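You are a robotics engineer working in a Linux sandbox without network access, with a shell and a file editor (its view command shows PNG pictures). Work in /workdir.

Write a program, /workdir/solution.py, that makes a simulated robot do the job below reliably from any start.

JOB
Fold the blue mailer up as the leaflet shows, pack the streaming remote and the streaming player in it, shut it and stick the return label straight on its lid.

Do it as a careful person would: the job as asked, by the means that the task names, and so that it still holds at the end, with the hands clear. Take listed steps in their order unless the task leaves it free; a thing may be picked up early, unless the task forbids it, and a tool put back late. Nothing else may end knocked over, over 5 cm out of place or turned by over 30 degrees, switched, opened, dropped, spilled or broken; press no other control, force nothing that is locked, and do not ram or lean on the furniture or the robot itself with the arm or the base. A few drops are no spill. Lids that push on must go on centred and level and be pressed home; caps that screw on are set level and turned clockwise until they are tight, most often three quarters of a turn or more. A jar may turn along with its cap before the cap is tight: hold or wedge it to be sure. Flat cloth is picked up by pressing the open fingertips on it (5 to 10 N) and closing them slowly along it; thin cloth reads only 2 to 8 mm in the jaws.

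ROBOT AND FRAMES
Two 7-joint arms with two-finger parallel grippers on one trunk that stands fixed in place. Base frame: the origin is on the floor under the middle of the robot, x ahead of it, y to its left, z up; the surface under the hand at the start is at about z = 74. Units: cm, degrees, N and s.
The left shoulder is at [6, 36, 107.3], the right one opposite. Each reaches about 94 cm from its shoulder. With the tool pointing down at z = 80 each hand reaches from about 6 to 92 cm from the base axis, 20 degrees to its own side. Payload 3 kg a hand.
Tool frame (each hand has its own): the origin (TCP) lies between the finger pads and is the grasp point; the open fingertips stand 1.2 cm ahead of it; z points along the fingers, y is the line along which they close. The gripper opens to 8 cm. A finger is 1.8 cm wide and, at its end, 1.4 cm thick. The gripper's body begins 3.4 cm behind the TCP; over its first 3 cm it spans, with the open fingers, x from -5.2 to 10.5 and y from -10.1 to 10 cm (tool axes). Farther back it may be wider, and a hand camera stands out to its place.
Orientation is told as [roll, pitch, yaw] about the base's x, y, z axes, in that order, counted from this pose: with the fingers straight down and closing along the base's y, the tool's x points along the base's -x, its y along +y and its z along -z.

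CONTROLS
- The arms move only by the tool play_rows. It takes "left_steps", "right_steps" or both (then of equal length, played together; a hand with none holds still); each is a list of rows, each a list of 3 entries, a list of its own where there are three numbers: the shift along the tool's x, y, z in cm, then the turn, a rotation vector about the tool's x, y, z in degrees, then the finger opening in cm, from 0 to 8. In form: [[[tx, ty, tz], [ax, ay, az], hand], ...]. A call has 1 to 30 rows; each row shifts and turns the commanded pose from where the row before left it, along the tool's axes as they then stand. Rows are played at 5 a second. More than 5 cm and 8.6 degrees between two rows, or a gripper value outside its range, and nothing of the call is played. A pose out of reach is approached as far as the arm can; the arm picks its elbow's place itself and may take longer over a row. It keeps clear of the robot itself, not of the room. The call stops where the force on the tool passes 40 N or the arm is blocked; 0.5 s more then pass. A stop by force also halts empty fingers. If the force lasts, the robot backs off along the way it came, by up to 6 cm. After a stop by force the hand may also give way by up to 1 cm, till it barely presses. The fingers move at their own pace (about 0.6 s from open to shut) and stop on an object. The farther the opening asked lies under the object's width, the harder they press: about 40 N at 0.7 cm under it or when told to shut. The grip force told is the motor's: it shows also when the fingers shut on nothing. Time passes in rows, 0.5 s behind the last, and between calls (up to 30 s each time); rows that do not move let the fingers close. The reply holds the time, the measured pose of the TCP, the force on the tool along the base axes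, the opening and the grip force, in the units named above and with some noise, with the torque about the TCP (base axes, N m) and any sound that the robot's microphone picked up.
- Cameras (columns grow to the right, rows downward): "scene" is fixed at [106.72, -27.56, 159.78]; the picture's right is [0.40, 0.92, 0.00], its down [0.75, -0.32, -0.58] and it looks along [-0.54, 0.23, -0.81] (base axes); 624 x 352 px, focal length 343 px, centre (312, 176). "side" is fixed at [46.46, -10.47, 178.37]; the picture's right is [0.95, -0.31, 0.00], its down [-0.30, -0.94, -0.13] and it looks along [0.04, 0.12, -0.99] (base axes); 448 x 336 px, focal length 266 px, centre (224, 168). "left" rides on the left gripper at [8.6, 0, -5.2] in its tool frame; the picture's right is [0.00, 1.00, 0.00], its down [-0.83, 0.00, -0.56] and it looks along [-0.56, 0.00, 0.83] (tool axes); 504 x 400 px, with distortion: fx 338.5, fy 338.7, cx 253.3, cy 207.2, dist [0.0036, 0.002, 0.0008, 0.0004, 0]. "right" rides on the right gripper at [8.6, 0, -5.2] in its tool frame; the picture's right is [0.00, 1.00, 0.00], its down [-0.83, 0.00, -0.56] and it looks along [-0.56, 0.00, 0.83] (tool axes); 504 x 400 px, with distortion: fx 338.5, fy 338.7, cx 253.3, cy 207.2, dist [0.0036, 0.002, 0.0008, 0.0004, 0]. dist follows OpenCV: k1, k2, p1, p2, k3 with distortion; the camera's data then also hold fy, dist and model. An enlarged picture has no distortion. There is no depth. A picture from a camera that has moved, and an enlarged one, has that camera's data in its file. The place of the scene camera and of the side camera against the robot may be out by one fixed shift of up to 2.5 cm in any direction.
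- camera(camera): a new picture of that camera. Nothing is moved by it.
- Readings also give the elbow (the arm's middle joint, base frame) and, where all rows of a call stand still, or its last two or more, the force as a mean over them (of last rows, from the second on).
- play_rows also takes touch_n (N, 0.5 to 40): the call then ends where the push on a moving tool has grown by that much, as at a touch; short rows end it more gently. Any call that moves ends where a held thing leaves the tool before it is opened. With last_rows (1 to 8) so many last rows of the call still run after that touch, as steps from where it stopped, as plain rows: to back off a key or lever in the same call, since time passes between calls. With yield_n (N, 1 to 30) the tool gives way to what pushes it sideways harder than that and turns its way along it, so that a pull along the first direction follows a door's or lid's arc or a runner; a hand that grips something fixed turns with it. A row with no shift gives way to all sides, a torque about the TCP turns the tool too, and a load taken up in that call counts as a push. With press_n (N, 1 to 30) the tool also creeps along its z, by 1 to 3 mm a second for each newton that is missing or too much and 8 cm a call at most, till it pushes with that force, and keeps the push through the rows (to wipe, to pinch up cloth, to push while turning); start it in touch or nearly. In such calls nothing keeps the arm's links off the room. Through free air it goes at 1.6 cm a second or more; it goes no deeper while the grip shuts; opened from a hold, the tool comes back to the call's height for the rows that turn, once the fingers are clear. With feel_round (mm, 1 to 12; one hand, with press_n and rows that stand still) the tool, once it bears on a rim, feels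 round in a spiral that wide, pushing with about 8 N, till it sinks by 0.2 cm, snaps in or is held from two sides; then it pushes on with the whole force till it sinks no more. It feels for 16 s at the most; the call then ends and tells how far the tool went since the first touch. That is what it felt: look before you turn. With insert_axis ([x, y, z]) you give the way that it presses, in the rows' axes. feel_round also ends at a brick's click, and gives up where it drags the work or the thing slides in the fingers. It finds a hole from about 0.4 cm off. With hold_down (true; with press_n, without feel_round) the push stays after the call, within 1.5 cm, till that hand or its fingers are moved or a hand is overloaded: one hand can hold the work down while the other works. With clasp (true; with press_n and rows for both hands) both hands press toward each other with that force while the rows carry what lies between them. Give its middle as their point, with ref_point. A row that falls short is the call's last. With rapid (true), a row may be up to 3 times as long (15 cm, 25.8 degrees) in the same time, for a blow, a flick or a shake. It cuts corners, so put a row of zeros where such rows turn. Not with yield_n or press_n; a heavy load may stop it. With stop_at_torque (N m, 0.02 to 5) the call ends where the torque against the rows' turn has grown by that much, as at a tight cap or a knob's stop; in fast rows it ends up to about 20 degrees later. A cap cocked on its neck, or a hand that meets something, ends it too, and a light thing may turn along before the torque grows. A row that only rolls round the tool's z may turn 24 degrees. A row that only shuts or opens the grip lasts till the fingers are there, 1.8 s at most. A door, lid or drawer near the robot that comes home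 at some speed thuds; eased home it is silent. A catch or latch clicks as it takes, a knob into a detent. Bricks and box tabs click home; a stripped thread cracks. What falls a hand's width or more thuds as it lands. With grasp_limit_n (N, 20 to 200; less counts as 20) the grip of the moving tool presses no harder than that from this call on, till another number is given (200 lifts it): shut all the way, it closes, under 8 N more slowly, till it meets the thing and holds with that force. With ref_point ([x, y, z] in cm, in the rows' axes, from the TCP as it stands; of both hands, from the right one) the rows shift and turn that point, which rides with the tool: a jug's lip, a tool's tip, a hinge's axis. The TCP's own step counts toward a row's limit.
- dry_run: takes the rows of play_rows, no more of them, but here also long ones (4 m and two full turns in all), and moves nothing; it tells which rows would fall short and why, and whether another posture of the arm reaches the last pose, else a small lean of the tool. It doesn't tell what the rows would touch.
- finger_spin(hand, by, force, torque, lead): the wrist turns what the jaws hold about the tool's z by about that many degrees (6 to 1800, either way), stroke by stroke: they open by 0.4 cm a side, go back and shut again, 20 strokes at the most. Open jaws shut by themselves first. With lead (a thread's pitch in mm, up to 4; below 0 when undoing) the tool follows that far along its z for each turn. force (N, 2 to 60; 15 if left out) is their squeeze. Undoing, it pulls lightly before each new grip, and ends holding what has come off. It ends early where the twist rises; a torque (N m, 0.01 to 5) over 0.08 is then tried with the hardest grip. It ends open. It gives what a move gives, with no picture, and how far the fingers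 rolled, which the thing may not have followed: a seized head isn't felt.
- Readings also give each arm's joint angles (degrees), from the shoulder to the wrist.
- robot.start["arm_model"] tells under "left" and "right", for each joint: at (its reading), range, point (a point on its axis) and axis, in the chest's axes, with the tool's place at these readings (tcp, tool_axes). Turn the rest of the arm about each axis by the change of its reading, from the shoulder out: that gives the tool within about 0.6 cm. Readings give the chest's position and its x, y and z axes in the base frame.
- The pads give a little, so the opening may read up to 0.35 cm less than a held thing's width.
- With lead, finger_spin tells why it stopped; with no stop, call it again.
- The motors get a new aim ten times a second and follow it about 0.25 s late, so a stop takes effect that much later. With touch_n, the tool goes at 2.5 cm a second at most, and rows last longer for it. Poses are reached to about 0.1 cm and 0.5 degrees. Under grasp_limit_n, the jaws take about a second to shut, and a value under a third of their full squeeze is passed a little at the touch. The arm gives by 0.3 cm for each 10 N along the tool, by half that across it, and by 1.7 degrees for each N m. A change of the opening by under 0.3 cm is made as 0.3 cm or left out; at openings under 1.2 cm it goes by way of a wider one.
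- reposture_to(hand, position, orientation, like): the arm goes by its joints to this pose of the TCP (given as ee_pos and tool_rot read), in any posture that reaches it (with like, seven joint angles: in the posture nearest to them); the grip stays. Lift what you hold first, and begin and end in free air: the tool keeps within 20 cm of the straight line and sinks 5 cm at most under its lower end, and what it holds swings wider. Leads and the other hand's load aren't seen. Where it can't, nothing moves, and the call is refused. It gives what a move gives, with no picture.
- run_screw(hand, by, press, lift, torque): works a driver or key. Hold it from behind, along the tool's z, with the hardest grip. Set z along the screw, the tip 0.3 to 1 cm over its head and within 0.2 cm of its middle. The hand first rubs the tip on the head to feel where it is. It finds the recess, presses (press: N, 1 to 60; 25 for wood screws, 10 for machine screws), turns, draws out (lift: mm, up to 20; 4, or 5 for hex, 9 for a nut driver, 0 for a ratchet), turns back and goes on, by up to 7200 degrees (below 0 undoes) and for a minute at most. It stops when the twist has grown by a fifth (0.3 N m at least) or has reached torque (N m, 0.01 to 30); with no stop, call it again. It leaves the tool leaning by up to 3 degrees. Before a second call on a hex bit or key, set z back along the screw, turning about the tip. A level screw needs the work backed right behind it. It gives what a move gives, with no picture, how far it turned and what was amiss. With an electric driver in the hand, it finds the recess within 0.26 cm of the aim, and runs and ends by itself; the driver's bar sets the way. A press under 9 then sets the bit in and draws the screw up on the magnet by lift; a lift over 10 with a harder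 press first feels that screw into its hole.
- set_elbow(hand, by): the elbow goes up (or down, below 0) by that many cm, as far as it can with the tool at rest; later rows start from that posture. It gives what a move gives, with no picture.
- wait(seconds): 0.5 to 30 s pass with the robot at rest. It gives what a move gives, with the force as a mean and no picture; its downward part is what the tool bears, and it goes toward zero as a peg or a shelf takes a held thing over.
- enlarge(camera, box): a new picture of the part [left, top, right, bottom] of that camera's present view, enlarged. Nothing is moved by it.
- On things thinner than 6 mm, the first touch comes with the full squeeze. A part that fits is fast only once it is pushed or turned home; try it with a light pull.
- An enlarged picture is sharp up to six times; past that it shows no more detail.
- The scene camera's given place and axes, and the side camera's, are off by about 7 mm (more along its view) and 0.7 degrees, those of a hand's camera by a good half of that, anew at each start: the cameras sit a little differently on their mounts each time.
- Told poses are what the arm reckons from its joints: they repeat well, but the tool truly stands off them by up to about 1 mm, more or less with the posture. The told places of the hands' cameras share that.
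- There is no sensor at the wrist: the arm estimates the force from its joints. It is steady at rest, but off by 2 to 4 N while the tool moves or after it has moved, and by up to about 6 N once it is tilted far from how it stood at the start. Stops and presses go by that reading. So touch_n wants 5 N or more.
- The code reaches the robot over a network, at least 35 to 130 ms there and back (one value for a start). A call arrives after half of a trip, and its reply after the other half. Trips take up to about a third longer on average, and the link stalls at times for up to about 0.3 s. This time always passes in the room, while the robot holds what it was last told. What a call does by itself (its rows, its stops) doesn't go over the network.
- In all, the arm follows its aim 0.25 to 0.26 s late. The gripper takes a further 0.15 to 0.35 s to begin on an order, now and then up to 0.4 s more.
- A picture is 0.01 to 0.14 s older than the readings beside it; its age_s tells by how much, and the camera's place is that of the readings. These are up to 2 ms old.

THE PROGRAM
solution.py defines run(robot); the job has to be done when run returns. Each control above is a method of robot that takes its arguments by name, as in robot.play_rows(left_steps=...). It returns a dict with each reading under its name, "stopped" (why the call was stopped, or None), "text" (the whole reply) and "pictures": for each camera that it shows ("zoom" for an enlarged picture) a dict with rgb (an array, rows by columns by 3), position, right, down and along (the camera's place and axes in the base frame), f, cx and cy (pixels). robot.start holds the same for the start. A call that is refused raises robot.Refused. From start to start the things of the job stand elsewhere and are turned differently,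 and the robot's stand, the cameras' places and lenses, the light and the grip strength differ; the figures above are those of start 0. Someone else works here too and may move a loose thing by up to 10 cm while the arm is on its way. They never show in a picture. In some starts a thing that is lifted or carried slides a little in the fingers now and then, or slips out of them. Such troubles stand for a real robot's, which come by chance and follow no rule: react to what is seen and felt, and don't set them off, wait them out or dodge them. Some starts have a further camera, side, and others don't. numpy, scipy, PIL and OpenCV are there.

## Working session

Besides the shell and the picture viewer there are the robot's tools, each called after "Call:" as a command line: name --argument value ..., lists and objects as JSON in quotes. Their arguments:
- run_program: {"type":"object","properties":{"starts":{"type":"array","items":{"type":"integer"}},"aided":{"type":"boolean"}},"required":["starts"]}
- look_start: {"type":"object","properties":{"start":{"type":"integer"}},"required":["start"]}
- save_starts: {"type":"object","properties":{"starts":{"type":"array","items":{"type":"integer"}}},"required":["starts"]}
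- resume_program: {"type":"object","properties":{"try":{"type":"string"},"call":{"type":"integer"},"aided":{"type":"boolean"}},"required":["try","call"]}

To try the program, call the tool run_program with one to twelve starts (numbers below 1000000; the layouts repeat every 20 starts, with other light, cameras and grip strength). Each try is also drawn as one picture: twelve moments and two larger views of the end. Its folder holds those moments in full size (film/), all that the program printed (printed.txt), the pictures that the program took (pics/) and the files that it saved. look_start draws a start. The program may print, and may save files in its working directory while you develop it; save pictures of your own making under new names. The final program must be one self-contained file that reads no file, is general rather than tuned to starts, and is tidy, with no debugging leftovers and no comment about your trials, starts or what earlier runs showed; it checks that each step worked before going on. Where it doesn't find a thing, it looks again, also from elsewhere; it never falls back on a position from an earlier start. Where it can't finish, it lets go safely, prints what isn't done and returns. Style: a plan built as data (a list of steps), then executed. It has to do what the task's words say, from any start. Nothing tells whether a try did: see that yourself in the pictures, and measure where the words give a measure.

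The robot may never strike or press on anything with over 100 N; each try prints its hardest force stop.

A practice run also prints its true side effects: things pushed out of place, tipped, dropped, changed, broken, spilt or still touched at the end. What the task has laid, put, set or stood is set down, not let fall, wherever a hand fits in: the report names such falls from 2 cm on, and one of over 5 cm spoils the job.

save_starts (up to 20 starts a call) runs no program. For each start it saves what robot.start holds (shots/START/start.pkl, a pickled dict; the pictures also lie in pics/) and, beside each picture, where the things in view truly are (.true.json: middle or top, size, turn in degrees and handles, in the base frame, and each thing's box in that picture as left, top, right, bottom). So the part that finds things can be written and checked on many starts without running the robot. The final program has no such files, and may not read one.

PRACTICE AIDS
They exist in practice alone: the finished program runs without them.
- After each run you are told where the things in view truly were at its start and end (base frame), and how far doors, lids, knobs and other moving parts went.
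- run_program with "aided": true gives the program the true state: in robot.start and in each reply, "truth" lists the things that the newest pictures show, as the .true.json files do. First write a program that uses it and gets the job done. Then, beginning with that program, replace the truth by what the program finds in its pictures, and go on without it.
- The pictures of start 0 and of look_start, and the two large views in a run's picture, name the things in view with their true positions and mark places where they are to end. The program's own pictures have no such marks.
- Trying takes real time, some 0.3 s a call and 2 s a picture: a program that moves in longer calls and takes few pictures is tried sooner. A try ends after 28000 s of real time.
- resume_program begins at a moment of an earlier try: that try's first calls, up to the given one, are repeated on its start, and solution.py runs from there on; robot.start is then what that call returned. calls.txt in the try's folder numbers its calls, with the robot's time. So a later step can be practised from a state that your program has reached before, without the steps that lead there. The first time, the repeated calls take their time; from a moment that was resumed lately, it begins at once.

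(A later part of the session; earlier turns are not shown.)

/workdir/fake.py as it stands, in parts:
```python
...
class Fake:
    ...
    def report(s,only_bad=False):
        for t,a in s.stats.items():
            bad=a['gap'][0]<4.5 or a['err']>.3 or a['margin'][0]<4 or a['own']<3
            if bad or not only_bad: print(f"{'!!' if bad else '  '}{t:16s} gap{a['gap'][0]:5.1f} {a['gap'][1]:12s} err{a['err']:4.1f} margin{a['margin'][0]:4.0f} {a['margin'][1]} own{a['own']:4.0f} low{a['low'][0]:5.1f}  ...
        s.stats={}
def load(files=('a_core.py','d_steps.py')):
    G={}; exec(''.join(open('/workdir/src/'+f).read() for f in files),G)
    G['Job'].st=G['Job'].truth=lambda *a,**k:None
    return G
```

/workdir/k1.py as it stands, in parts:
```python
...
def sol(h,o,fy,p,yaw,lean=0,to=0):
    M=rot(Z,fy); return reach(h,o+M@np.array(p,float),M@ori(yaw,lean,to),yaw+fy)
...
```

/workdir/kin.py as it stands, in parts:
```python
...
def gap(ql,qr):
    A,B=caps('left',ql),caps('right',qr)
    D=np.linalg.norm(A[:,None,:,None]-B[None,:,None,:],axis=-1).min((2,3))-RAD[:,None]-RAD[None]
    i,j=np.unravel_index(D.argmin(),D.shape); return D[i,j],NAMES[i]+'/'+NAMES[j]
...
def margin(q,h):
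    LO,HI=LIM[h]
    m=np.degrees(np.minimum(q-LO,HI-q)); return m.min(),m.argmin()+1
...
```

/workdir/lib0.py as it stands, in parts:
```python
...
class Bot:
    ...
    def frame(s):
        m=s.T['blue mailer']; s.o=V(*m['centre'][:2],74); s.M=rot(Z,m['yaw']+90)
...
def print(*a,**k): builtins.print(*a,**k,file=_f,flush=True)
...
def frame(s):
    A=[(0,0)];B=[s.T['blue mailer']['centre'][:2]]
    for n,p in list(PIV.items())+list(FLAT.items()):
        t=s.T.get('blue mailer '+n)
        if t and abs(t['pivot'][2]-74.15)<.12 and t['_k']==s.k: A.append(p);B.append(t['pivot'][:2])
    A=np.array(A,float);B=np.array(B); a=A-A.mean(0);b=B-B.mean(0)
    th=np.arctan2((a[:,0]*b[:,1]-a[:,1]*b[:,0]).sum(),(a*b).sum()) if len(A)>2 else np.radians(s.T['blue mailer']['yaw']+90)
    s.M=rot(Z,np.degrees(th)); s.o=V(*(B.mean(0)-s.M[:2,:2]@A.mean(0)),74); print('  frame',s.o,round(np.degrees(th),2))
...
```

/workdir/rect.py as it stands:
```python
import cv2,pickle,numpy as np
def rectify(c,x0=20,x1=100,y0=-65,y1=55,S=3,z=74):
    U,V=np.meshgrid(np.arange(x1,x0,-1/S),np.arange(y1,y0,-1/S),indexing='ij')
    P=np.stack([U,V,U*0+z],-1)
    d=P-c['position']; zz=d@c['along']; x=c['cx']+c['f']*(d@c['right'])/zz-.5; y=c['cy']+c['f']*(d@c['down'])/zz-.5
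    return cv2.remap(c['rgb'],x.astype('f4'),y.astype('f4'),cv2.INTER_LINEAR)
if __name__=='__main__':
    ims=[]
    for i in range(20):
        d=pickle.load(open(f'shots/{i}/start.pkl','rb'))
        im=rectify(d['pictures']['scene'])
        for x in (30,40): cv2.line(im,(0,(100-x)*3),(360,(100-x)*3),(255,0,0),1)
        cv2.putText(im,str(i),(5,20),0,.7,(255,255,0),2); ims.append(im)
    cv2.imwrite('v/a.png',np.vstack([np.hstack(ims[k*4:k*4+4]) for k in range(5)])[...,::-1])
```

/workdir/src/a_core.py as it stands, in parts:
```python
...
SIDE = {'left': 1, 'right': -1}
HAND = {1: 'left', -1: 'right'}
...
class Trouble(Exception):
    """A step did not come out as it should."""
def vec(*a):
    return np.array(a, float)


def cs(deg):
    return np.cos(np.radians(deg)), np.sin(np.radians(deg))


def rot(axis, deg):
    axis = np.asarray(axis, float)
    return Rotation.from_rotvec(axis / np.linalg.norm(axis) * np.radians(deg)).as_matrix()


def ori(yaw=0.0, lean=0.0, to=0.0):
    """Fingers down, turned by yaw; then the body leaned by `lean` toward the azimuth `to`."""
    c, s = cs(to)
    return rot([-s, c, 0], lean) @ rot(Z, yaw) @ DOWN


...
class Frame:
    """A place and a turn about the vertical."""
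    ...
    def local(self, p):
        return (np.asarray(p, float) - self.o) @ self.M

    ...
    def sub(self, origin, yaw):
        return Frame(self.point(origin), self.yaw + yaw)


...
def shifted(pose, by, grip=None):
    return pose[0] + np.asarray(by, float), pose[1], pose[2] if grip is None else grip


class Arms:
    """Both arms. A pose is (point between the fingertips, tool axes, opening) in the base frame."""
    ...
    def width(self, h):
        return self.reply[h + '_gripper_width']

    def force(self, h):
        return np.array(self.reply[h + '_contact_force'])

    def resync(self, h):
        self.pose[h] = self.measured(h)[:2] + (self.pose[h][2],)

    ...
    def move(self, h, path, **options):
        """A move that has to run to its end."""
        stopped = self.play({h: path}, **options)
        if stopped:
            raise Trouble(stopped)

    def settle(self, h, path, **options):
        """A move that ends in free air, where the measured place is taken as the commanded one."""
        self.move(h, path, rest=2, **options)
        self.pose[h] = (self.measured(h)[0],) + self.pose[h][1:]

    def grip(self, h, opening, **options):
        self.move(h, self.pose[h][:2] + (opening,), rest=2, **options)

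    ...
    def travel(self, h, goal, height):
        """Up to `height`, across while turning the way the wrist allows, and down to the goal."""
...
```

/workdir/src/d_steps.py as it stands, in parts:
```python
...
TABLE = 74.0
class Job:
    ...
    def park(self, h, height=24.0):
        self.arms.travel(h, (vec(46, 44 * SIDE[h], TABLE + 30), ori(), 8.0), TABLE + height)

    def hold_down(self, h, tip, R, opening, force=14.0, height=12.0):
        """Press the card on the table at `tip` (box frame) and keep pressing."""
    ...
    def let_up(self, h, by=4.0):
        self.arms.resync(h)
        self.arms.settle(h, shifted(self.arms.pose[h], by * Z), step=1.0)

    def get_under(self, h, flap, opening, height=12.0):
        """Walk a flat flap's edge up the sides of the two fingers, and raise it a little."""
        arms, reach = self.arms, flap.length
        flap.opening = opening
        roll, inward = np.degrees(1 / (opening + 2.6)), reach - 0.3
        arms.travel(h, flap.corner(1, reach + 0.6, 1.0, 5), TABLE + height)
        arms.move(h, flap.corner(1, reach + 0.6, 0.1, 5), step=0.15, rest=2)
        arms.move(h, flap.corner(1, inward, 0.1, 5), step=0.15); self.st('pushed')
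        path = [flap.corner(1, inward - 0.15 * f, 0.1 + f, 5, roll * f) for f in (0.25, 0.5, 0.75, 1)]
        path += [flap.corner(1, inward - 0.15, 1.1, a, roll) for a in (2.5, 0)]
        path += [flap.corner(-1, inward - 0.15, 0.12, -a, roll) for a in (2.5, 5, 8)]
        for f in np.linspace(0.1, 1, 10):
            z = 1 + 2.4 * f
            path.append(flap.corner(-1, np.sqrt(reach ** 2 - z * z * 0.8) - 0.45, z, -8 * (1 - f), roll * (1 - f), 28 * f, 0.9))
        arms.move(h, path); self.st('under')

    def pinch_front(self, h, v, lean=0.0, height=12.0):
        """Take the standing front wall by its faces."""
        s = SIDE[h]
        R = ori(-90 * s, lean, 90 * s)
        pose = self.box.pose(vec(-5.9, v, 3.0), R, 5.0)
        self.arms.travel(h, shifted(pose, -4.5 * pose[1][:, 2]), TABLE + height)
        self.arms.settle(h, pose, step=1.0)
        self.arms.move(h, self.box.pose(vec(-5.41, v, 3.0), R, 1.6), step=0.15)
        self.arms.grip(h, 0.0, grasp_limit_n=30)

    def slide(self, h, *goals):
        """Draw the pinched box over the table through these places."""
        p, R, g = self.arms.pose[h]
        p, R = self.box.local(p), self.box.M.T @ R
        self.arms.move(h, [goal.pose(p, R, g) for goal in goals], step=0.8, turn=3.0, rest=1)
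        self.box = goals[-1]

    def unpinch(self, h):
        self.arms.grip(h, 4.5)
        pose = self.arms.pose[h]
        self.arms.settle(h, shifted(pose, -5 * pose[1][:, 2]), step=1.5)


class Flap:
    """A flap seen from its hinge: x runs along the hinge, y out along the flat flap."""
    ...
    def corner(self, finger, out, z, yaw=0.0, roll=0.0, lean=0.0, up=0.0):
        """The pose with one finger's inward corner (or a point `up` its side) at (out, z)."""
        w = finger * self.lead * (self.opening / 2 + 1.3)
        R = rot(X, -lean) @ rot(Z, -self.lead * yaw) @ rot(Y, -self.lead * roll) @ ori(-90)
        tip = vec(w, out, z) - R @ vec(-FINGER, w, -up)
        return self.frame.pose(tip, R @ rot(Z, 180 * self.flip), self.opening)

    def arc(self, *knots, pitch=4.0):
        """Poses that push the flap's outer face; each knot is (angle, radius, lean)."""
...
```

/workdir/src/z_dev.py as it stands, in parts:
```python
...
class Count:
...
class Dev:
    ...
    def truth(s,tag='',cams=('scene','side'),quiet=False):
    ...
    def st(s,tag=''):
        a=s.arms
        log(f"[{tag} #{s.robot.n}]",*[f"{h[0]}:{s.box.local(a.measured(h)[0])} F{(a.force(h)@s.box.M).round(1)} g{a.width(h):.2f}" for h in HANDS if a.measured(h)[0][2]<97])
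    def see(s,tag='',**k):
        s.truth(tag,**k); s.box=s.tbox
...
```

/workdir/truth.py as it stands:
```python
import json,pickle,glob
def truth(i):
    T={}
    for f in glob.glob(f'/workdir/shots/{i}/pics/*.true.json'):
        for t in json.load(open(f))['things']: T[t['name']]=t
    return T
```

```bash
cd /workdir/src && python3 - <<'EOF'
s=open('d_steps.py').read()
a=s.index('    def get_under'); b=s.index('    def pinch_front')
s=s[:a]+'''    def get_under(self, h, flap, opening, lean=28.0, push=3.5, height=12.0):
        """Walk a flat flap's edge up the sides of the two fingers, and raise it a little."""
        arms, length = self.arms, flap.length
        flap.opening, roll, out = opening, np.degrees(1 / (opening + 2.6)), length + 0.45
        arms.travel(h, flap.corner(1, out + 0.4, 1.0, 9, 0, -3), TABLE + height)
        arms.move(h, [flap.corner(1, o, 0.08, 9, 0, -3) for o in (out + 0.4, out)], step=0.15, rest=2)
        free = arms.force(h)
        while (arms.force(h) - free) @ flap.frame.M[:, 1] < push:
            out -= 0.08
            if out < length - 0.9:
                raise Trouble('the flap gives no edge to push on')
            arms.move(h, flap.corner(1, out, 0.08, 9, 0, -3), rest=2)
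        self.st(f'pushed {out - length:.2f}')

        def reach(z):
            return out - 0.04 - 0.9 * (length - np.sqrt(length ** 2 - z * z))

        path = [flap.corner(1, reach(f), 0.08 + f, 9, roll * f, -3) for f in (0.25, 0.5, 0.75, 1)]
        path += [flap.corner(1, reach(1), 1.08, a, roll, -3) for a in (6, 3, 0)]
        path += [flap.corner(-1, reach(1), 0.1, -a, roll, -3) for a in (3, 6, 9)]
        for f in np.linspace(0.1, 1, 10):
            z = 1 + 2.4 * f
            path.append(flap.corner(-1, reach(z) + 0.1 * f, z, -9 * (1 - f), roll * (1 - f), -3 + (lean + 3) * f, 0.9))
        arms.move(h, path); self.st('under')

'''+s[b:]
open('d_steps.py','w').write(s)
s=open('z_dev.py').read()
s+='''    def need(s,n,lo,hi=999):
        assert lo<=s.A[n]<=hi,(n,s.A[n])
'''
open('z_dev.py','w').write(s)
EOF
cat > y_run.py <<'EOF'


def run(robot):
    robot=Count(robot)
    J=type('J',(Job,Dev),{})(robot); arms=J.arms
    J.see('start')
    s=-1 if J.box.yaw>5 else 1     # side of the folding hand
    h,o=HAND[s],HAND[-s]
    J.park(h); 
    J.hold_down(o,(3.6,-s*0.5),ori(180*s,27,0),5.0,15); J.st('hold')
    flap=Flap(J.box.sub((-5.41,s*4.7,0),90),5.8,lead=-s)
    J.get_under(h,flap,3.0,push=4); J.truth('under'); J.need('F',10)
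    arms.move(h,flap.arc((32,4.9,28),(60,4.7,28),(135,4.7,28))+flap.arc((135,4.7,28),(150,4.7,28),pitch=2)); J.st('over'); J.truth('over')
    arms.move(h,flap.arc((150,4.7,28),(65,5.2,20),pitch=10)); J.let_up(o); J.park(o); J.see('back'); J.need('F',60)
    J.pinch_front(h,s*3); J.st('pinched'); J.truth('pinched')
    J.slide(h,Frame((42.5,-8,TABLE),-8)); J.st('slid'); J.truth('slid')
    J.unpinch(h); J.see('free')
    J.park('right')
    J.hold_down('left',(-.5,2),ori(0,20,115),1.0); J.st('hold')
    flap=Flap(J.box.sub((5.39,-1,0),-90),21.66,flip=True,lead=-1)
    J.get_under('right',flap,4.2,lean=12,push=3); J.truth('under'); J.need('B',4)
    arms.move('right',flap.arc((7,21.2,12),(30,20.7,15),pitch=2)); J.st(30); J.truth(30)
    arms.move('right',flap.arc((30,20.7,15),(58,20.2,28))); J.st(58); J.truth(58)
    arms.move('right',flap.arc((58,20.2,28),(16,20.8,15))); J.st(16); J.truth(16)
EOF
../mk
```

```text
(no output)
```

Call:
run_program --starts '[12]' --aided true

```text
start 12: the program crashed; ended at 56 s after 29 calls; force stops 0; side effects: none; picture: runs/034_start12/film.png
truly, at the start (base frame, cm): blue mailer middle [55.3, -5.3, 74.1], turned -87.0 degrees; streaming remote middle [47.3, 25.4, 74.8], turned -68.0 degrees; blue mailer inside top [55.7, -5.3, 74.3], turned -87.0 degrees; streaming player middle [65.1, 24.0, 74.8], turned -109.0 degrees; return label middle [59.4, -44.0, 81.5], turned -78.0 degrees; blue mailer right inner wall middle [56.2, -24.1, 74.1], turned to 0.0 degrees (shut 90.0, open 0.0); blue mailer right wall top middle [56.1, -20.9, 74.1], turned to 0.0 degrees (shut 90.0, open 0.0); blue mailer right outer wall middle [55.9, -17.6, 74.1], turned to -0.0 degrees (shut 90.0, open 0.0); blue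 mailer right front ear middle [47.7, -17.1, 74.1], turned to -0.0 degrees (shut 90.0, open 0.0); blue mailer right back ear middle [64.1, -16.3, 74.1], turned to 0.0 degrees (shut 90.0, open 0.0); label feeder middle [63.4, -43.1, 77.7], turned -78.0 degrees; blue mailer front wall middle [47.0, -5.8, 74.1], turned to 0.0 degrees (shut 90.0, open 0.0); blue mailer right lid wing middle [72.4, -14.8, 74.1], turned to 0.0 degrees (shut 90.0, open 0.0); blue mailer left inner wall middle [54.3, 13.5, 74.1], turned to 0.0 degrees (shut 90.0, open 0.0); blue mailer back wall middle [63.6, -4.9, 74.1], turned to -0.0 degrees (shut 90.0, open 0.0); blue mailer left wall top middle [54.5, 10.2, 74.1], turned to 0.0 degrees (shut 90.0, open 0.0)
truly, at the end (base frame, cm): blue mailer middle [57.1, -5.2, 75.1], turned -89.0 degrees; streaming remote middle [47.3, 25.4, 74.8], turned -68.0 degrees; blue mailer inside top [57.5, -5.2, 75.2], turned -89.0 degrees; streaming player middle [65.1, 24.0, 74.8], turned -109.0 degrees; return label middle [59.4, -44.0, 81.5], turned -78.0 degrees; blue mailer front wall middle [49.6, -5.3, 78.0], turned to 31.0 degrees (shut 90.0, open 0.0); blue mailer left front ear middle [49.5, 6.0, 77.9], turned to 0.0 degrees (shut 90.0, open 0.0); blue mailer left outer wall middle [56.9, 7.1, 75.1], turned to 0.7 degrees (shut 90.0, open 0.0); blue mailer right front ear middle [49.8, -16.7, 77.9], turned to -0.4 degrees (shut 90.0, open 0.0); blue mailer left wall top middle [56.8, 10.4, 75.2], turned to -0.0 degrees (shut 90.0, open 0.0); blue mailer left inner wall middle [56.8, 13.6, 75.2], turned to -0.0 degrees (shut 90.0, open 0.0); blue mailer right outer wall middle [57.3, -17.5, 75.1], turned to 0.7 degrees (shut 90.0, open 0.0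); blue mailer back wall middle [65.4, -5.1, 74.2], turned to 9.9 degrees (shut 90.0, open 0.0); blue mailer left back ear middle [65.0, 6.3, 74.2], turned to 0.1 degrees (shut 90.0, open 0.0); blue mailer right wall top middle [57.4, -20.8, 75.2], turned to -0.0 degrees (shut 90.0, open 0.0); blue mailer right back ear middle [65.4, -16.4, 74.2], turned to 0.0 degrees (shut 90.0, open 0.0)
truly, parts that move: blue mailer right inner wall turns from 90 (shut) to 0 (open) degrees: 0 at the start, 0 to 0 on the way, 0 at the end; blue mailer right wall top turns from 90 (shut) to 0 (open) degrees: 0 at the start, 0 to 0 on the way, -0 at the end; blue mailer right outer wall turns from 90 (shut) to 0 (open) degrees: -0 at the start, -0 to 2.6 on the way, 0.7 at the end; blue mailer right front ear turns from 90 (shut) to 0 (open) degrees: -0 at the start, -0.4 to -0 on the way, -0.4 at the end; blue mailer right back ear turns from 90 (shut) to 0 (open) degrees: 0 at the start, 0 to 0 on the way, 0 at the end; blue mailer front wall turns from 90 (shut) to 0 (open) degrees: 0 at the start, 0 to 52.4 on the way, 31 at the end; blue mailer right lid wing turns from 90 (shut) to 0 (open) degrees: 0 at the start, 0 to 0 on the way, 0 at the end; blue mailer left inner wall turns from 90 (shut) to 0 (open) degrees: 0 at the start, 0 to 0 on the way, -0 at the end
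Traceback (most recent call last):
  File "solution.py", line 326, in run
    arms.move(h,flap.arc((150,4.7,28),(65,5.2,20),pitch=10)); J.let_up(o); J.park(o); J.see('back'); J.need('F',60)
                                                                                                     ~~~~~~^^^^^^^^
  File "solution.py", line 312, in need
    assert lo<=s.A[n]<=hi,(n,s.A[n])
           ^^^^^^^^^^^^^^
AssertionError: ('F', 31.0)
```

```bash
cd /workdir; ./lg 150
```

```text
/workdir/runs/034_start12
  <start #2>  | box [55.31 -5.35] 2.8 z 74.1 tilt 0
[hold #7] r:[ 3.58 -0.51  0.66] F[ 3.7 -0.4 15.7] g4.99
[pushed -0.11 #16] l:[-12.58   4.52   0.15] F[-5.5 -0.7  1.6] g3.01 r:[ 3.57 -0.5   0.66] F[ 3.6 -0.3 15.5] g4.99
[under #17] l:[-11.11   4.73   2.21] F[-16.5   2.1  -0.1] g2.95 r:[ 3.91 -0.58  0.76] F[10.9  0.2 11.7] g4.99
  <under #19> B=5 F=14 | box [55.76 -5.28] 1.0 z 74.6 tilt 5
[over #21] l:[-2.88  4.4   2.45] F[-21.4   0.7   4.3] g3.01 r:[ 4.4  -0.68  1.36] F[17.3  0.5  8.1] g4.99
  <over #23> B=27 F=52 LO=3 RO=3 | box [56.92 -5.38] 1.0 z 76.6 tilt 27
  <back #29> B=10 F=31 | box [57.08 -5.2 ] 1.0 z 75.1 tilt 10
```

```bash
cd /workdir; cat > f1.py <<'EOF'
from k1 import *
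import itertools
from multiprocessing import Pool
def test(a):
    u,v,lean,to,dyaw,pl=a; out=[]
    for i in range(20):
        m=truth(i)['blue mailer']; o=np.array([*m['centre'][:2],74]); fy=m['yaw']+90; best=[]
        for s in (1,-1):   # s: side of the folding hand
            Fo,H=('left','right')[::s]; qh,e=sol(H,o,fy,(u,-s*v,.7),s*(180-dyaw),lean,-s*to); res=[]
            for p,l in (((-12.5,s*4.7,.1),0),((-6.5,s*4.7,4.5),28),((-2.4,s*4.7,2.7),pl)):
                q,e2=sol(Fo,o,fy,p,0,l,180); g=gap(*((q,qh)[::s]))[0]; res.append(g if max(e,e2)<.2 and min(margin(q,Fo)[0],margin(qh,H)[0])>3 else -9)
            best.append(min(res))
        out.append((fy,*best))
    o=np.array(sorted(out)); return a,o
if __name__=='__main__':
    for a,o in Pool(2).imap(test,[(1,3,30,0,0,28),(1,5,30,0,0,36),(1,5,30,25,25,36),(0,6,30,40,40,36),(1,5,30,45,0,36)]):
        print(a,'worst',o[:,1:].max(1).min().round(1)); print('  L',o[:,1].round().astype(int)); print('  R',o[:,2].round().astype(int))
    print('  y',o[:,0].astype(int))
EOF
time python3 f1.py
```

```text
(1, 3, 30, 0, 0, 28) worst -9.0
  L [ 3  3  3 -9 -9  3  3  3  3  3  3 -9  1  3  1  3 -4 -4 -4 -9]
  R [ 3 -9  3 -9  3 -9 -9 -9  3 -9 -9  3 -9  3  3  3  3  3  3  3]
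(1, 5, 30, 0, 0, 36) worst -9.0
  L [-9  4  4 -9 -9  4  4  4  4  4 -9 -9  4 -9  4 -9 -2 -2 -2 -9]
  R [ 4 -9  4 -9 -9 -9 -9 -9 -9 -9 -9  4 -9  4 -9  4  4  4  4  4]
(1, 5, 30, 25, 25, 36) worst -9.0
  L [-9  4  4 -9 -9  4  4  4  4  4 -9 -9  4 -9  4 -9  2  2  2 -9]
  R [ 4 -9  4 -9 -9 -9 -9 -9 -9 -9 -9  4 -9  4 -9  4  4  4  4  4]
(0, 6, 30, 40, 40, 36) worst -9.0
  L [-9  3  3 -9 -9  3  3  3  3  3 -9 -9  3 -9  3 -9  3  3  3 -9]
  R [ 3 -9  3 -9 -9 -9 -9 -9 -9 -9 -9  3 -9  3 -9  3  3  3  3  3]
(1, 5, 30, 45, 0, 36) worst -9.0
  L [-9  4  4 -9 -9  4  4  4  4  4 -9 -9  4 -9  4 -9  4  4  4 -9]
  R [ 4 -9  4 -9 -9 -9 -9 -9 -9 -9 -9  4 -9  4 -9  4  4  4  4  4]
  y [-33 -24 -17 -16 -16 -16 -13 -12  -9  -8   3   6   8  10  16  20  39  39
  41  54]
real	0m14.798s
user	0m21.178s
sys	0m0.189s
```

```bash
cd /workdir; cat > f1.py <<'EOF'
from k1 import *
import itertools
from multiprocessing import Pool
def best(h,o,fy,p,yaw,lean,to):
    r=[]
    for k in (0,360,-360):
        if abs(yaw+k+fy+(90 if h=='left' else -90))>215: continue
        q,e=sol(h,o,fy,p,yaw+k,lean,to); m=margin(q,h); r.append((m[0]-100*(e>.2),m[1],q))
    return max(r,key=lambda t:t[0])
def test(a):
    u,v,yaw,lean,to,pl=a; out=[]
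    for i in range(20):
        m=truth(i)['blue mailer']; o=np.array([*m['centre'][:2],74]); fy=m['yaw']+90; row=[]
        for s in (1,-1):   # s: side of the folding hand
            Fo,H=('left','right')[::s]; mh,jh,qh=best(H,o,fy,(u,-s*v,.7),s*yaw,lean,-s*to); res=[]; bad=f'h{jh}' if mh<3 else ''
            for p,l in (((-12.5,s*4.7,.1),-3),((-10.5,s*4.7,2.7),pl),((-5.4,s*4.7,4.5),pl)):
                mq,j,q=best(Fo,o,fy,p,0,l,180); res.append(gap(*((q,qh)[::s]))[0]); bad=bad or (f'p{j}' if mq<3 else '')
            row.append(bad or f'{min(res):.0f}')
        out.append((int(fy),int(o[0]),*row))
    return a,sorted(out)
if __name__=='__main__':
    for a,o in Pool(2).imap(test,[(1,3,180,20,0,28),(1,3,160,20,20,28),(1,4,150,25,45,28),(1,4,180,25,60,28)]):
        print(a)
        for k,n in ((2,'L'),(3,'R')): print(' ',n,*[f'{r[k]:>3}' for r in o])
    for k,n in ((0,'y'),(1,'x')): print(' ',n,*[f'{r[k]:>3}' for r in o])
EOF
time python3 f1.py
```

```text
(1, 3, 180, 20, 0, 28)
  L  p6   1   2  p7  p7   0   1   0   1  p7   0  p7   0  -0   0  -1  -5  -5  -5  p7
  R   5  p7   5   5  p7  p7  p7  h2  p7  p7  p7  p7  p7   5  p6   5   5   5   5   5
(1, 3, 160, 20, 20, 28)
  L  p6   1   2  p7  p7   1   2   1   1  p7   1  p7   1   1   1   1  -2  -3  -3  p7
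  R   5  p7   5   5  p7  p7  p7  h2  p7  p7  p7  p7  p7   5  p6   5   5   5   5   5
(1, 4, 150, 25, 45, 28)
  L  p6   4   5  p7  p7   4   4   4   4  p7   4  p7   4   4   4   4   2   2   2  p7
  R   5  p7   5   5  p7  p7  p7  h2  p7  p7  p7  p7  p7   5  p6   5   5   5   5   5
(1, 4, 180, 25, 60, 28)
  L  p6   3   4  p7  p7   3   4   3   4  p7   3  p7   4   3   4   3   3   3   3  p7
  R   4  p7   4   4  p7  p7  p7  p7  p7  p7  p7  p7  p7   4  p6   4   4   4   4   4
  y -33 -24 -17 -16 -16 -16 -13 -12  -9  -8   3   6   8  10  16  20  39  39  41  54
  x  43  47  57  44  44  58  53  59  58  54  55  55  46  54  47  52  56  57  55  43
real	0m11.859s
user	0m17.849s
sys	0m0.156s
```

```bash
cd /workdir/src && cat > d_steps.py <<'EOF'


FINGER = 0.9        # half a finger's width
TABLE = 74.0
FRONT, BACK = -5.41, 5.39


def through(*knots, pitch):
    """Rows of numbers that run through the knots, in steps of at most `pitch` in each column."""
    rows = [np.array(knots[0], float)]
    for a, b in zip(knots, knots[1:]):
        n = int(np.max(np.abs(np.subtract(b, a)) / pitch)) + 1
        rows += list(np.linspace(a, b, n + 1)[1:])
    return rows


class Flap:
    """A flap seen from its hinge: x runs along the hinge, y out along the flat flap."""

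    def __init__(self, frame, length, opening, lead=1, flip=False):
        self.frame, self.length, self.opening, self.lead, self.flip = frame, length, opening, lead, flip

    def corner(self, finger, out, z, yaw=0.0, roll=0.0, lean=0.0, up=0.0):
        """The pose with one finger's inward corner (or a point `up` its side) at (out, z)."""
        w = finger * self.lead * (self.opening / 2 + 1.3)
        R = rot(X, -lean) @ rot(Z, -self.lead * yaw) @ rot(Y, -self.lead * roll) @ ori(-90)
        tip = vec(w * cs(yaw)[0], out, z) - R @ vec(-FINGER, w, -up)
        return self.frame.pose(tip, R @ rot(Z, 180 * self.flip), self.opening)

    def arc(self, *knots, pitch=4.0):
        """Poses that push the flap's outer face; each knot is (angle, radius, lean, yaw)."""
        path = []
        for angle, radius, lean, yaw in through(*knots, pitch=(pitch, 1, 5, 6)):
            c, s = cs(angle)
            path.append(self.corner(-1, radius * c + 0.15 * s, 0.15 + radius * s - 0.15 * c, yaw, 0, lean))
        return path


class Job:
    def __init__(self, robot):
        self.robot, self.arms = robot, Arms(robot)
        self.clear = TABLE + 12

    def park(self, h):
        self.arms.travel(h, (vec(46, 44 * SIDE[h], TABLE + 30), ori(), 8.0), self.clear)

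    def hold_down(self, h, tip, R, opening, force=14.0):
        """Press the card on the table at `tip` (box frame) and keep pressing."""
        arms = self.arms
        low = np.abs(R[2, 0]) * FINGER + np.abs(R[2, 1]) * (opening / 2 + 1.4)
        pose = self.box.pose(vec(*tip, 0.4 + low), R, opening)
        arms.travel(h, shifted(pose, 1.2 * Z), self.clear)
        arms.move(h, pose, step=0.15, rest=1)
        arms.move(h, pose, rest=8, press_n=force, hold_down=True)

    def let_up(self, h, by=4.0):
        self.arms.resync(h)
        self.arms.settle(h, shifted(self.arms.pose[h], by * Z), step=1.0)

    def get_under(self, h, flap, lean, push):
        """Walk a flat flap's edge up the sides of the two fingers, and raise it a little."""
        arms, length = self.arms, flap.length
        roll, out = np.degrees(1 / (flap.opening + 2.6)), length + 0.45
        arms.travel(h, flap.corner(1, out + 0.4, 1.0, 9, 0, -3), self.clear)
        arms.move(h, [flap.corner(1, o, 0.08, 9, 0, -3) for o in (out + 0.4, out)], step=0.15, rest=2)
        free = arms.force(h)
        while (arms.force(h) - free) @ flap.frame.M[:, 1] < push:
            out -= 0.08
            if out < length - 0.9:
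                raise Trouble('the flap gives no edge to push on')
            arms.move(h, flap.corner(1, out, 0.08, 9, 0, -3), rest=2)
            if self.fake: break
        self.st(f'pushed {out - length:.2f}')

        def reach(z):
            return out - 0.04 - 0.9 * (length - np.sqrt(length ** 2 - z * z))

        path = [flap.corner(1, reach(f), 0.08 + f, 9, roll * f, -3) for f in (0.25, 0.5, 0.75, 1)]
        path += [flap.corner(1, reach(1), 1.08, a, roll, -3) for a in (6, 3, 0)]
        path += [flap.corner(-1, reach(1), 0.1, -a, roll, -3) for a in (3, 6, 9)]
        for f in np.linspace(0.1, 1, 10):
            z = 1 + 2.4 * f
            path.append(flap.corner(-1, reach(z) + 0.25 * f, z, -9, roll * (1 - f), -3 + (lean + 3) * f, 0.9))
        arms.move(h, path); self.st('under')

    def front_pose(self, h, v, angle, lean, opening, radius=3.5):
        """The hand astride the front wall, with the wall standing at `angle`."""
        s, fold = SIDE[h], rot(Y, angle - 90)
        return self.box.pose(vec(FRONT, v, 0.15) + radius * fold @ Z, fold @ ori(-90 * s, lean, 90 * s), opening)

    def pinch_front(self, h, v, lean=0.0, radius=3.5):
        """Take the front wall by its faces and stand it upright."""
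        arms, angle = self.arms, float(np.clip(self.angle['front'], 62, 90))
        pose = self.front_pose(h, v, angle, lean, 4.5, radius)
        arms.travel(h, shifted(pose, -4 * pose[1][:, 2]), self.clear)
        arms.settle(h, pose, step=1.0)
        arms.move(h, pose[:2] + (1.5,))
        arms.grip(h, 0.0)
        if not 0.1 < arms.width(h) < 0.6 and not self.fake:
            raise Trouble('the front wall is not between the fingers')
        arms.move(h, [self.front_pose(h, v, a, lean, 0.0, radius) for a in np.linspace(angle, 90, 8)])

    def slide(self, h, *goals):
        """Draw the pinched box over the table through these places."""
        p, R, g = self.arms.pose[h]
        p, R = self.box.local(p), self.box.M.T @ R
        self.arms.move(h, [goal.pose(p, R, g) for goal in goals], step=0.8, turn=3.0, rest=1)
        self.box = goals[-1]

    def unpinch(self, h):
        self.arms.move(h, [self.arms.pose[h][:2] + (g,) for g in (1, 2, 3, 4.5)], rest=2)
        pose = self.arms.pose[h]
        self.arms.settle(h, shifted(pose, -5 * pose[1][:, 2]), step=1.5)

    # ------------------------------------------------------------ folding

    def raise_front(self):
        s = 1 if self.box.o[1] < -15 and self.box.yaw < 10 else -1
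        h, holder, arms = HAND[s], HAND[-s], self.arms
        self.park(h)
        self.hold_down(holder, (1.0, -3.5 * s), ori(150 * s, 25, -45 * s), 3.0, 15)
        flap = Flap(self.box.sub((FRONT, 4.7 * s, 0), 90), 5.8, 3.0, lead=-s)
        self.get_under(h, flap, 28, 4.0); self.truth('under'); self.need('F', 10)
        arms.move(h, flap.arc((33, 5.0, 28, -9), (60, 4.8, 28, 0), (108, 4.7, 28, 0))); self.st('over'); self.truth('over')
        arms.move(h, flap.arc((108, 4.7, 28, 0), (40, 5.6, 28, 0), (45, 9, 10, 0), pitch=8))
        self.let_up(holder)
        self.park(holder)
        self.mover = h

    def crease_front_and_place(self, goal):
        h = self.mover
        self.pinch_front(h, 2.5 * SIDE[h], radius=3.9); self.st('pinched'); self.truth('pinched')
        self.slide(h, goal); self.truth('slid')
        self.arms.move(h, [self.front_pose(h, 2.5 * SIDE[h], a, 0, 0.0, 3.9) for a in np.arange(90, 127, 4)]); self.st('over'); self.truth('over')
        self.arms.move(h, [self.front_pose(h, 2.5 * SIDE[h], a, 0, 0.0, 3.9) for a in np.arange(126, 69, -7)])
        self.unpinch(h)

    def raise_back(self):
        arms = self.arms
        self.park('right')
        self.hold_down('left', (-0.5, 2), ori(0, 20, 105), 1.0)
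        flap = Flap(self.box.sub((BACK, -1, 0), -90), 21.66, 4.2, lead=-1, flip=True)
        self.get_under('right', flap, 12, 3.0); self.truth('under'); self.need('B', 4)
        arms.move('right', flap.arc((7, 21.2, 12, -9), (30, 20.7, 15, 0), (58, 20.2, 28, 0), pitch=2.5)); self.st(58); self.truth(58)
        arms.move('right', flap.arc((58, 20.2, 28, 0), (14, 20.9, 12, 0), (14, 23, 5, 0)))
        self.let_up('left', 9)

    def crease_back(self):
        arms = self.arms
        self.hold_down('left', (0, 19.0), ori(-90, 15, 90), 6.0, 18)
        flap = Flap(self.box.sub((BACK, -1, 0), -90), 21.66, 4.2, lead=-1, flip=True)
        arms.move('right', flap.arc((14, 23, 5, 0), (16, 20.8, 12, 0), (30, 20.6, 15, 0), (58, 20, 30, 0), (85, 15.3, 32, 0), (130, 15.3, 15, 0), pitch=2.5)); self.st(130); self.truth(130)
        for a in (140, 150, 158):
            arms.move('right', flap.arc((a - 9, 15.3, 15, 0), (a, 15.3, 15, 0), pitch=2.5)); self.st(a); self.truth(a)
        arms.move('right', flap.arc((158, 15.3, 15, 0), (130, 15.3, 15, 0), (100, 15.3, 32, 0), (68, 18, 32, 0), (66, 25, 20, 0)))
        self.clear = TABLE + 26
        self.let_up('left')
EOF
cat >> z_dev.py <<'EOF'
    fake=False
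    def see(s,tag='',**k):
        s.truth(tag,**k); s.box=s.tbox; s.angle={'front':s.A.get('F',0),'back':s.A.get('B',0)}
EOF
cat > ../f1.py <<'EOF'
from fake import *
from truth import truth
import sys
from multiprocessing import Pool
globals().update(load())
Job.fake=True; Job.need=lambda *a:None
EDGE={0:39.3,1:30.7,2:33,3:40.3,4:42,5:41,6:46,7:40,8:38,9:33.7,10:27,11:29.3,12:36,13:36,14:40.7,15:37,16:29,17:26,18:41.7,19:42.7}
def one(i):
    import io,contextlib
    T=truth(i); m=T['blue mailer']; f=Fake(); J=Job(f); J.box=Frame((*m['centre'][:2],74),m['yaw']+90); J.angle={'front':52}
    y=min(-3,(T['return label']['centre'][1]+7+min(T[n]['centre'][1] for n in('streaming remote','streaming player'))-5)/2-2)
    goal=Frame((max(EDGE[i]+6,36),y,74),-8)
    for n,a in (('raise_front',()),('crease_front_and_place',(goal,)),('raise_back',()),('crease_back',())):
        f.tag=n[:15]; getattr(J,n)(*a)
    o=io.StringIO()
    with contextlib.redirect_stdout(o): print(i,m['centre'][:2],m['yaw']+90,goal.o[:2].round()); f.report(True)
    return o.getvalue()
if __name__=='__main__': print(*Pool(2).map(one,range(20)),sep='',end='')
EOF
cd ..; OMP_NUM_THREADS=1 python3 f1.py
```

```text
0 [52.8, 6.0] 20.0 [45. -3.]
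!!raise_front      gap  4.2 box/hand2    err 0.0 margin  10 r6 own  21 low  2.9 cam
1 [44.9, 0.5] -16.0 [37. -3.]
!!raise_front      gap  4.2 box/hand2    err 0.0 margin  13 r4 own  17 low  2.9 cam
!!raise_back       gap 10.4 w7/bulge     err 0.0 margin   2 r4 own   8 low  2.6 hand2
2 [47.0, -14.4] -24.0 [ 39. -14.]
!!raise_front      gap  4.2 box/hand2    err 0.1 margin   9 r4 own   9 low  2.9 cam
!!crease_front_an  gap 25.7 sh/fore2     err 0.3 margin   2 r4 own   5 low  1.8 hand2
!!raise_back       gap  9.1 fore/elb     err 2.3 margin   0 r1 own   4 low  2.6 hand2
3 [55.6, 0.8] 6.0 [46. -3.]
!!raise_front      gap  4.2 box/hand2    err 0.0 margin  15 r6 own  21 low  2.9 cam
4 [58.1, -12.6] -16.0 [48. -9.]
!!raise_front      gap  4.2 box/hand2    err 0.0 margin  19 r6 own  18 low  2.9 cam
5 [57.1, 1.3] -17.0 [47. -5.]
!!raise_front      gap  4.2 box/hand2    err 0.0 margin   9 r7 own  22 low  2.9 cam
6 [59.4, -23.2] -12.0 [ 52. -17.]
!!raise_front      gap  3.8 w6/fore2     err 0.0 margin  25 l4 own  23 low  2.9 cam
7 [53.7, -3.8] -13.0 [ 46. -10.]
!!raise_front      gap  4.2 box/hand2    err 0.0 margin  19 r4 own  20 low  2.9 cam
8 [57.3, -11.6] 39.0 [ 44. -15.]
!!raise_front      gap  4.2 box/hand2    err 0.0 margin   7 r6 own  18 low  2.9 cam
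!!crease_front_an  gap 28.3 sh/fore2     err 1.0 margin   0 r7 own   7 low  1.8 hand2
9 [47.2, -4.2] 16.0 [40. -5.]
!!raise_front      gap  4.2 box/hand2    err 3.0 margin   0 r6 own  10 low  2.7 cam
!!raise_back       gap 10.1 w6/fore2     err 0.0 margin   3 r4 own   8 low  2.6 hand2
10 [43.6, -6.7] -33.0 [36. -6.]
!!raise_front      gap  3.9 w5/hand1     err 0.0 margin  10 r7 own  15 low  2.9 cam
!!raise_back       gap 10.2 w7/bulge     err 0.9 margin   0 r4 own   6 low  2.6 hand2
11 [44.7, -10.8] -16.0 [ 36. -14.]
!!raise_front      gap  4.2 box/hand2    err 0.1 margin   7 r4 own   9 low  2.9 cam
!!crease_front_an  gap 23.8 sh/bulge     err 1.6 margin   0 r4 own   6 low  1.8 hand2
!!raise_back       gap 17.1 box/cam      err65.8 margin   0 r6 own  11 low  2.6 hand2
!!crease_back      gap  2.5 w6/hand2     err69.2 margin   0 r2 own  19 low  4.4 cam
12 [55.3, -5.3] 3.0 [ 42. -11.]
!!raise_front      gap  4.2 box/hand2    err 0.0 margin   8 r6 own  17 low  2.9 cam
13 [54.5, 0.2] 10.0 [42. -3.]
!!raise_front      gap  4.2 box/hand2    err 0.0 margin  10 r6 own  19 low  2.9 cam
14 [56.1, -2.4] 39.0 [47. -3.]
!!raise_front      gap  4.2 box/hand2    err 0.0 margin   6 r6 own  20 low  2.9 cam
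15 [55.8, -1.7] 41.0 [43. -3.]
!!raise_front      gap  4.2 box/hand2    err 0.0 margin   7 r6 own  20 low  2.9 cam
16 [46.4, -9.3] 8.0 [ 36. -12.]
!!raise_front      gap  4.2 box/hand2    err 4.6 margin   0 r6 own   7 low  2.6 cam
!!crease_front_an  gap 26.5 sh/fore2     err 0.1 margin   1 r4 own   4 low  1.8 hand2
!!raise_back       gap  8.4 fore/elb     err10.2 margin   0 r1 own   3 low  2.6 hand2
17 [43.7, -13.6] 54.0 [36. -5.]
!!raise_front      gap  4.2 box/hand2    err 0.1 margin   3 r6 own   6 low  2.9 cam
!!crease_front_an  gap 26.2 sh/w6        err 0.1 margin   2 r6 own   2 low  1.8 hand2
!!raise_back       gap 10.3 w7/bulge     err 0.6 margin   0 r4 own   6 low  2.6 hand2
18 [54.7, -3.6] -8.0 [48. -5.]
!!raise_front      gap  4.2 box/hand2    err 0.0 margin  20 r4 own  20 low  2.9 cam
19 [58.6, -4.1] -9.0 [49. -8.]
!!raise_front      gap  4.2 box/hand2    err 0.0 margin  22 r4 own  22 low  2.9 cam
```

```bash
cd /workdir/src && python3 - <<'EOF'
s=open('d_steps.py').read()
s=s.replace("s = 1 if self.box.o[1] < -15 and self.box.yaw < 10 else -1","x, y = self.box.o[:2]\n        s = 1 if self.box.yaw < 25 and (x < 50 or y < -15) else -1")
s=s.replace("""        self.park(holder)
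        self.mover = h
""","""        self.park('right')
""").replace("h = self.mover","h = 'left'")
s=s.replace("""        arms = self.arms
        self.park('right')
        self.hold_down('left', (-0.5""","""        arms = self.arms
        self.hold_down('left', (-0.5""")
s=s.replace("self.get_under(h, flap, 28, 4.0)","self.get_under(h, flap, 25, 4.0)").replace("flap.arc((33, 5.0, 28, -9), (60, 4.8, 28, 0), (108, 4.7, 28, 0))","flap.arc((33, 5.05, 25, -9), (60, 4.8, 25, 0), (108, 4.7, 25, 0))").replace("flap.arc((108, 4.7, 28, 0), (40, 5.6, 28, 0), (45, 9, 10, 0), pitch=8)","flap.arc((108, 4.7, 25, 0), (40, 5.6, 20, 0), (45, 8, 0, 0), (65, 12, 0, 0), pitch=8)")
open('d_steps.py','w').write(s)
EOF
cat > y_run.py <<'EOF'


def run(robot):
    robot=Count(robot)
    J=type('J',(Job,Dev),{})(robot); arms=J.arms
    J.see('start'); J.raise_front(); J.see('front'); J.need('F',40)
    J.crease_front_and_place(Frame((42.5,-8,TABLE),-8)); J.see('placed')
    J.raise_back(); J.see('back 1'); J.need('B',15)
    J.crease_back(); J.see('back 2')
EOF
../mk; cd ..; OMP_NUM_THREADS=1 python3 f1.py | grep -B1 -E "err ?([1-9]|0.[4-9])|margin +[0-3] |gap +[0-3]\."
```

```text
0 [52.8, 6.0] 20.0 [45. -3.]
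!!raise_front      gap  3.9 box/hand2    err 0.0 margin  14 r6 own  21 low  2.9 cam
1 [44.9, 0.5] -16.0 [37. -3.]
!!raise_front      gap  2.4 knob/bulge   err 0.0 margin   3 l6 own  11 low  2.9 cam
2 [47.0, -14.4] -24.0 [ 39. -14.]
!!raise_front      gap  3.7 w6/bulge     err 0.0 margin  19 l4 own  20 low  2.9 cam
3 [55.6, 0.8] 6.0 [46. -3.]
!!raise_front      gap  3.9 box/hand2    err 0.0 margin  18 r6 own  21 low  2.9 cam
4 [58.1, -12.6] -16.0 [48. -9.]
!!raise_front      gap  3.9 box/hand2    err 0.0 margin  21 r4 own  19 low  2.9 cam
5 [57.1, 1.3] -17.0 [47. -5.]
!!raise_front      gap  3.9 box/hand2    err 0.0 margin  13 r7 own  22 low  2.9 cam
6 [59.4, -23.2] -12.0 [ 52. -17.]
!!raise_front      gap  3.2 w6/fore2     err 0.0 margin  25 l4 own  23 low  2.9 cam
7 [53.7, -3.8] -13.0 [ 46. -10.]
!!raise_front      gap  3.9 box/hand2    err 0.0 margin  19 r4 own  20 low  2.9 cam
8 [57.3, -11.6] 39.0 [ 44. -15.]
!!raise_front      gap  3.9 box/hand2    err 0.0 margin  11 r6 own  19 low  2.9 cam
9 [47.2, -4.2] 16.0 [40. -5.]
!!raise_front      gap  2.5 hand1/bulge  err 0.0 margin   8 l7 own  18 low  2.9 cam
10 [43.6, -6.7] -33.0 [36. -6.]
!!raise_front      gap  3.6 knob/bulge   err 0.0 margin   4 l6 own  15 low  2.9 cam
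11 [44.7, -10.8] -16.0 [ 36. -14.]
!!raise_front      gap  3.7 w6/bulge     err 0.0 margin  16 l4 own  18 low  2.9 cam
12 [55.3, -5.3] 3.0 [ 42. -11.]
!!raise_front      gap  3.9 box/hand2    err 0.0 margin  13 r6 own  18 low  2.9 cam
13 [54.5, 0.2] 10.0 [42. -3.]
!!raise_front      gap  3.9 box/hand2    err 0.0 margin  14 r6 own  20 low  2.9 cam
14 [56.1, -2.4] 39.0 [47. -3.]
!!raise_front      gap  3.9 box/hand2    err 0.0 margin  11 r6 own  21 low  2.9 cam
15 [55.8, -1.7] 41.0 [43. -3.]
!!raise_front      gap  3.9 box/hand2    err 0.0 margin  12 r6 own  21 low  2.9 cam
16 [46.4, -9.3] 8.0 [ 36. -12.]
!!raise_front      gap  3.5 w6/fore2     err 0.0 margin  10 l7 own  19 low  2.9 cam
17 [43.7, -13.6] 54.0 [36. -5.]
!!raise_front      gap  3.9 box/hand2    err 0.0 margin   6 r6 own   9 low  2.9 cam
18 [54.7, -3.6] -8.0 [48. -5.]
!!raise_front      gap  3.9 box/hand2    err 0.0 margin  20 r4 own  20 low  2.9 cam
19 [58.6, -4.1] -9.0 [49. -8.]
!!raise_front      gap  3.9 box/hand2    err 0.0 margin  22 r4 own  22 low  2.9 cam
```

Call:
run_program --starts '[12]' --aided true

```text
start 12: the program crashed; ended at 33 s after 18 calls; force stops 0; side effects: rp box is still touched; picture: runs/035_start12/film.png
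truly, at the start (base frame, cm): blue mailer middle [55.3, -5.3, 74.1], turned -87.0 degrees; streaming remote middle [47.3, 25.4, 74.8], turned -68.0 degrees; blue mailer inside top [55.7, -5.3, 74.3], turned -87.0 degrees; streaming player middle [65.1, 24.0, 74.8], turned -109.0 degrees; return label middle [59.4, -44.0, 81.5], turned -78.0 degrees; blue mailer right inner wall middle [56.2, -24.1, 74.1], turned to 0.0 degrees (shut 90.0, open 0.0); blue mailer right wall top middle [56.1, -20.9, 74.1], turned to 0.0 degrees (shut 90.0, open 0.0); blue mailer right outer wall middle [55.9, -17.6, 74.1], turned to -0.0 degrees (shut 90.0, open 0.0); blue mailer right front ear middle [47.7, -17.1, 74.1], turned to -0.0 degrees (shut 90.0, open 0.0); blue mailer right back ear middle [64.1, -16.3, 74.1], turned to 0.0 degrees (shut 90.0, open 0.0); label feeder middle [63.4, -43.1, 77.7], turned -78.0 degrees; blue mailer front wall middle [47.0, -5.8, 74.1], turned to 0.0 degrees (shut 90.0, open 0.0); blue mailer right lid wing middle [72.4, -14.8, 74.1], turned to 0.0 degrees (shut 90.0, open 0.0); blue mailer left inner wall middle [54.3, 13.5, 74.1], turned to 0.0 degrees (shut 90.0, open 0.0); blue mailer back wall middle [63.6, -4.9, 74.1], turned to -0.0 degrees (shut 90.0, open 0.0); blue mailer left wall top middle [54.5, 10.2, 74.1], turned to 0.0 degrees (shut 90.0, open 0.0)
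truly, at the end (base frame, cm): blue mailer middle [55.5, -5.5, 74.1], turned -86.0 degrees; streaming remote middle [47.3, 25.4, 74.8], turned -68.0 degrees; blue mailer inside top [55.9, -5.5, 74.3], turned -86.0 degrees; streaming player middle [65.1, 24.0, 74.8], turned -109.0 degrees; return label middle [59.4, -44.0, 81.5], turned -78.0 degrees; blue mailer front wall middle [47.2, -6.1, 74.2], turned to 1.2 degrees (shut 90.0, open 0.0); blue mailer back wall middle [63.8, -4.9, 74.1], turned to -0.0 degrees (shut 90.0, open 0.0); blue mailer right front ear middle [48.1, -17.5, 74.2], turned to 0.0 degrees (shut 90.0, open 0.0); blue mailer left outer wall middle [54.6, 6.7, 74.2], turned to 0.0 degrees (shut 90.0, open 0.0); blue mailer left back ear middle [62.9, 6.4, 74.2], turned to 0.0 degrees (shut 90.0, open 0.0); blue mailer left wall top middle [54.4, 10.0, 74.2], turned to -0.0 degrees (shut 90.0, open 0.0); blue mailer left front ear middle [46.5, 5.2, 74.2], turned to 0.0 degrees (shut 90.0, open 0.0); blue mailer right outer wall middle [56.4, -17.8, 74.2], turned to 0.0 degrees (shut 90.0, open 0.0); blue mailer left inner wall middle [54.1, 13.2, 74.2], turned to -0.0 degrees (shut 90.0, open 0.0); blue mailer lid middle [72.0, -4.3, 74.2], turned to 0.0 degrees (shut 90.0, open 0.0); blue mailer right wall top middle [56.6, -21.1, 74.2], turned to -0.0 degrees (shut 90.0, open 0.0)
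truly, parts that move: blue mailer right inner wall turns from 90 (shut) to 0 (open) degrees: 0 at the start, 0 to 0 on the way, 0 at the end; blue mailer right wall top turns from 90 (shut) to 0 (open) degrees: 0 at the start, 0 to 0 on the way, -0 at the end; blue mailer right outer wall turns from 90 (shut) to 0 (open) degrees: -0 at the start, -0 to -0 on the way, 0 at the end; blue mailer right front ear turns from 90 (shut) to 0 (open) degrees: -0 at the start, -0 to -0 on the way, 0 at the end; blue mailer right back ear turns from 90 (shut) to 0 (open) degrees: 0 at the start, 0 to 0 on the way, 0 at the end; blue mailer front wall turns from 90 (shut) to 0 (open) degrees: 0 at the start, 0 to 1.2 on the way, 1.2 at the end; blue mailer right lid wing turns from 90 (shut) to 0 (open) degrees: 0 at the start, 0 to 0 on the way, 0 at the end; blue mailer left inner wall turns from 90 (shut) to 0 (open) degrees: 0 at the start, 0 to 0 on the way, -0 at the end
Traceback (most recent call last):
  File "solution.py", line 381, in run
    J.see('start'); J.raise_front(); J.see('front'); J.need('F',40)
                    ~~~~~~~~~~~~~^^
  File "solution.py", line 281, in raise_front
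    self.get_under(h, flap, 25, 4.0); self.truth('under'); self.need('F', 10)
                                                           ~~~~~~~~~^^^^^^^^^
  File "solution.py", line 372, in need
    assert lo<=s.A[n]<=hi,(n,s.A[n])
           ^^^^^^^^^^^^^^
AssertionError: ('F', 1.2)
```

```bash
cd /workdir; ./lg 150
```

```text
/workdir/runs/035_start12
  <start #2>  | box [55.31 -5.35] 2.8 z 74.1 tilt 0
[pushed -0.11 #15] l:[1.01 3.3  0.85] F[ 2.9  3.4 13.8] g3.01 r:[-12.45  -4.57   0.14] F[-5.9 -0.4  2.7] g2.97
[under #16] l:[1.01 3.23 0.84] F[ 4.1  0.1 14.2] g2.95 r:[-11.09  -4.87   2.03] F[ 0.4  1.7 -1.1] g3.01
  <under #18>  | box [55.5 -5.5] 4.3 z 74.1 tilt 0
```

```bash
cd /workdir; cat > ov2.py <<'EOF'
import cv2,pickle,numpy as np
from rect import rectify
ims=[]
for i in (10,17,16,1):
    d=pickle.load(open(f'shots/{i}/start.pkl','rb'))
    for c in ('scene','side'):
        im=rectify(d['pictures'][c],-10,50,-60,60,5).copy(); im=(255*(im/255)**.55).astype('u1')
        for x in (0,10,20,30): cv2.line(im,(0,(50-x)*5),(30,(50-x)*5),(255,0,0),1); cv2.putText(im,str(x),(32,(50-x)*5+5),0,.5,(255,255,0),1)
        cv2.putText(im,f'{i} {c}',(5,20),0,.6,(255,255,0),2); ims.append(im)
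cv2.imwrite('v/a.png',np.vstack([np.hstack(ims[k*2:k*2+2]) for k in range(3)])[...,::-1])
EOF
python3 ov2.py
```

```text
(no output)
```

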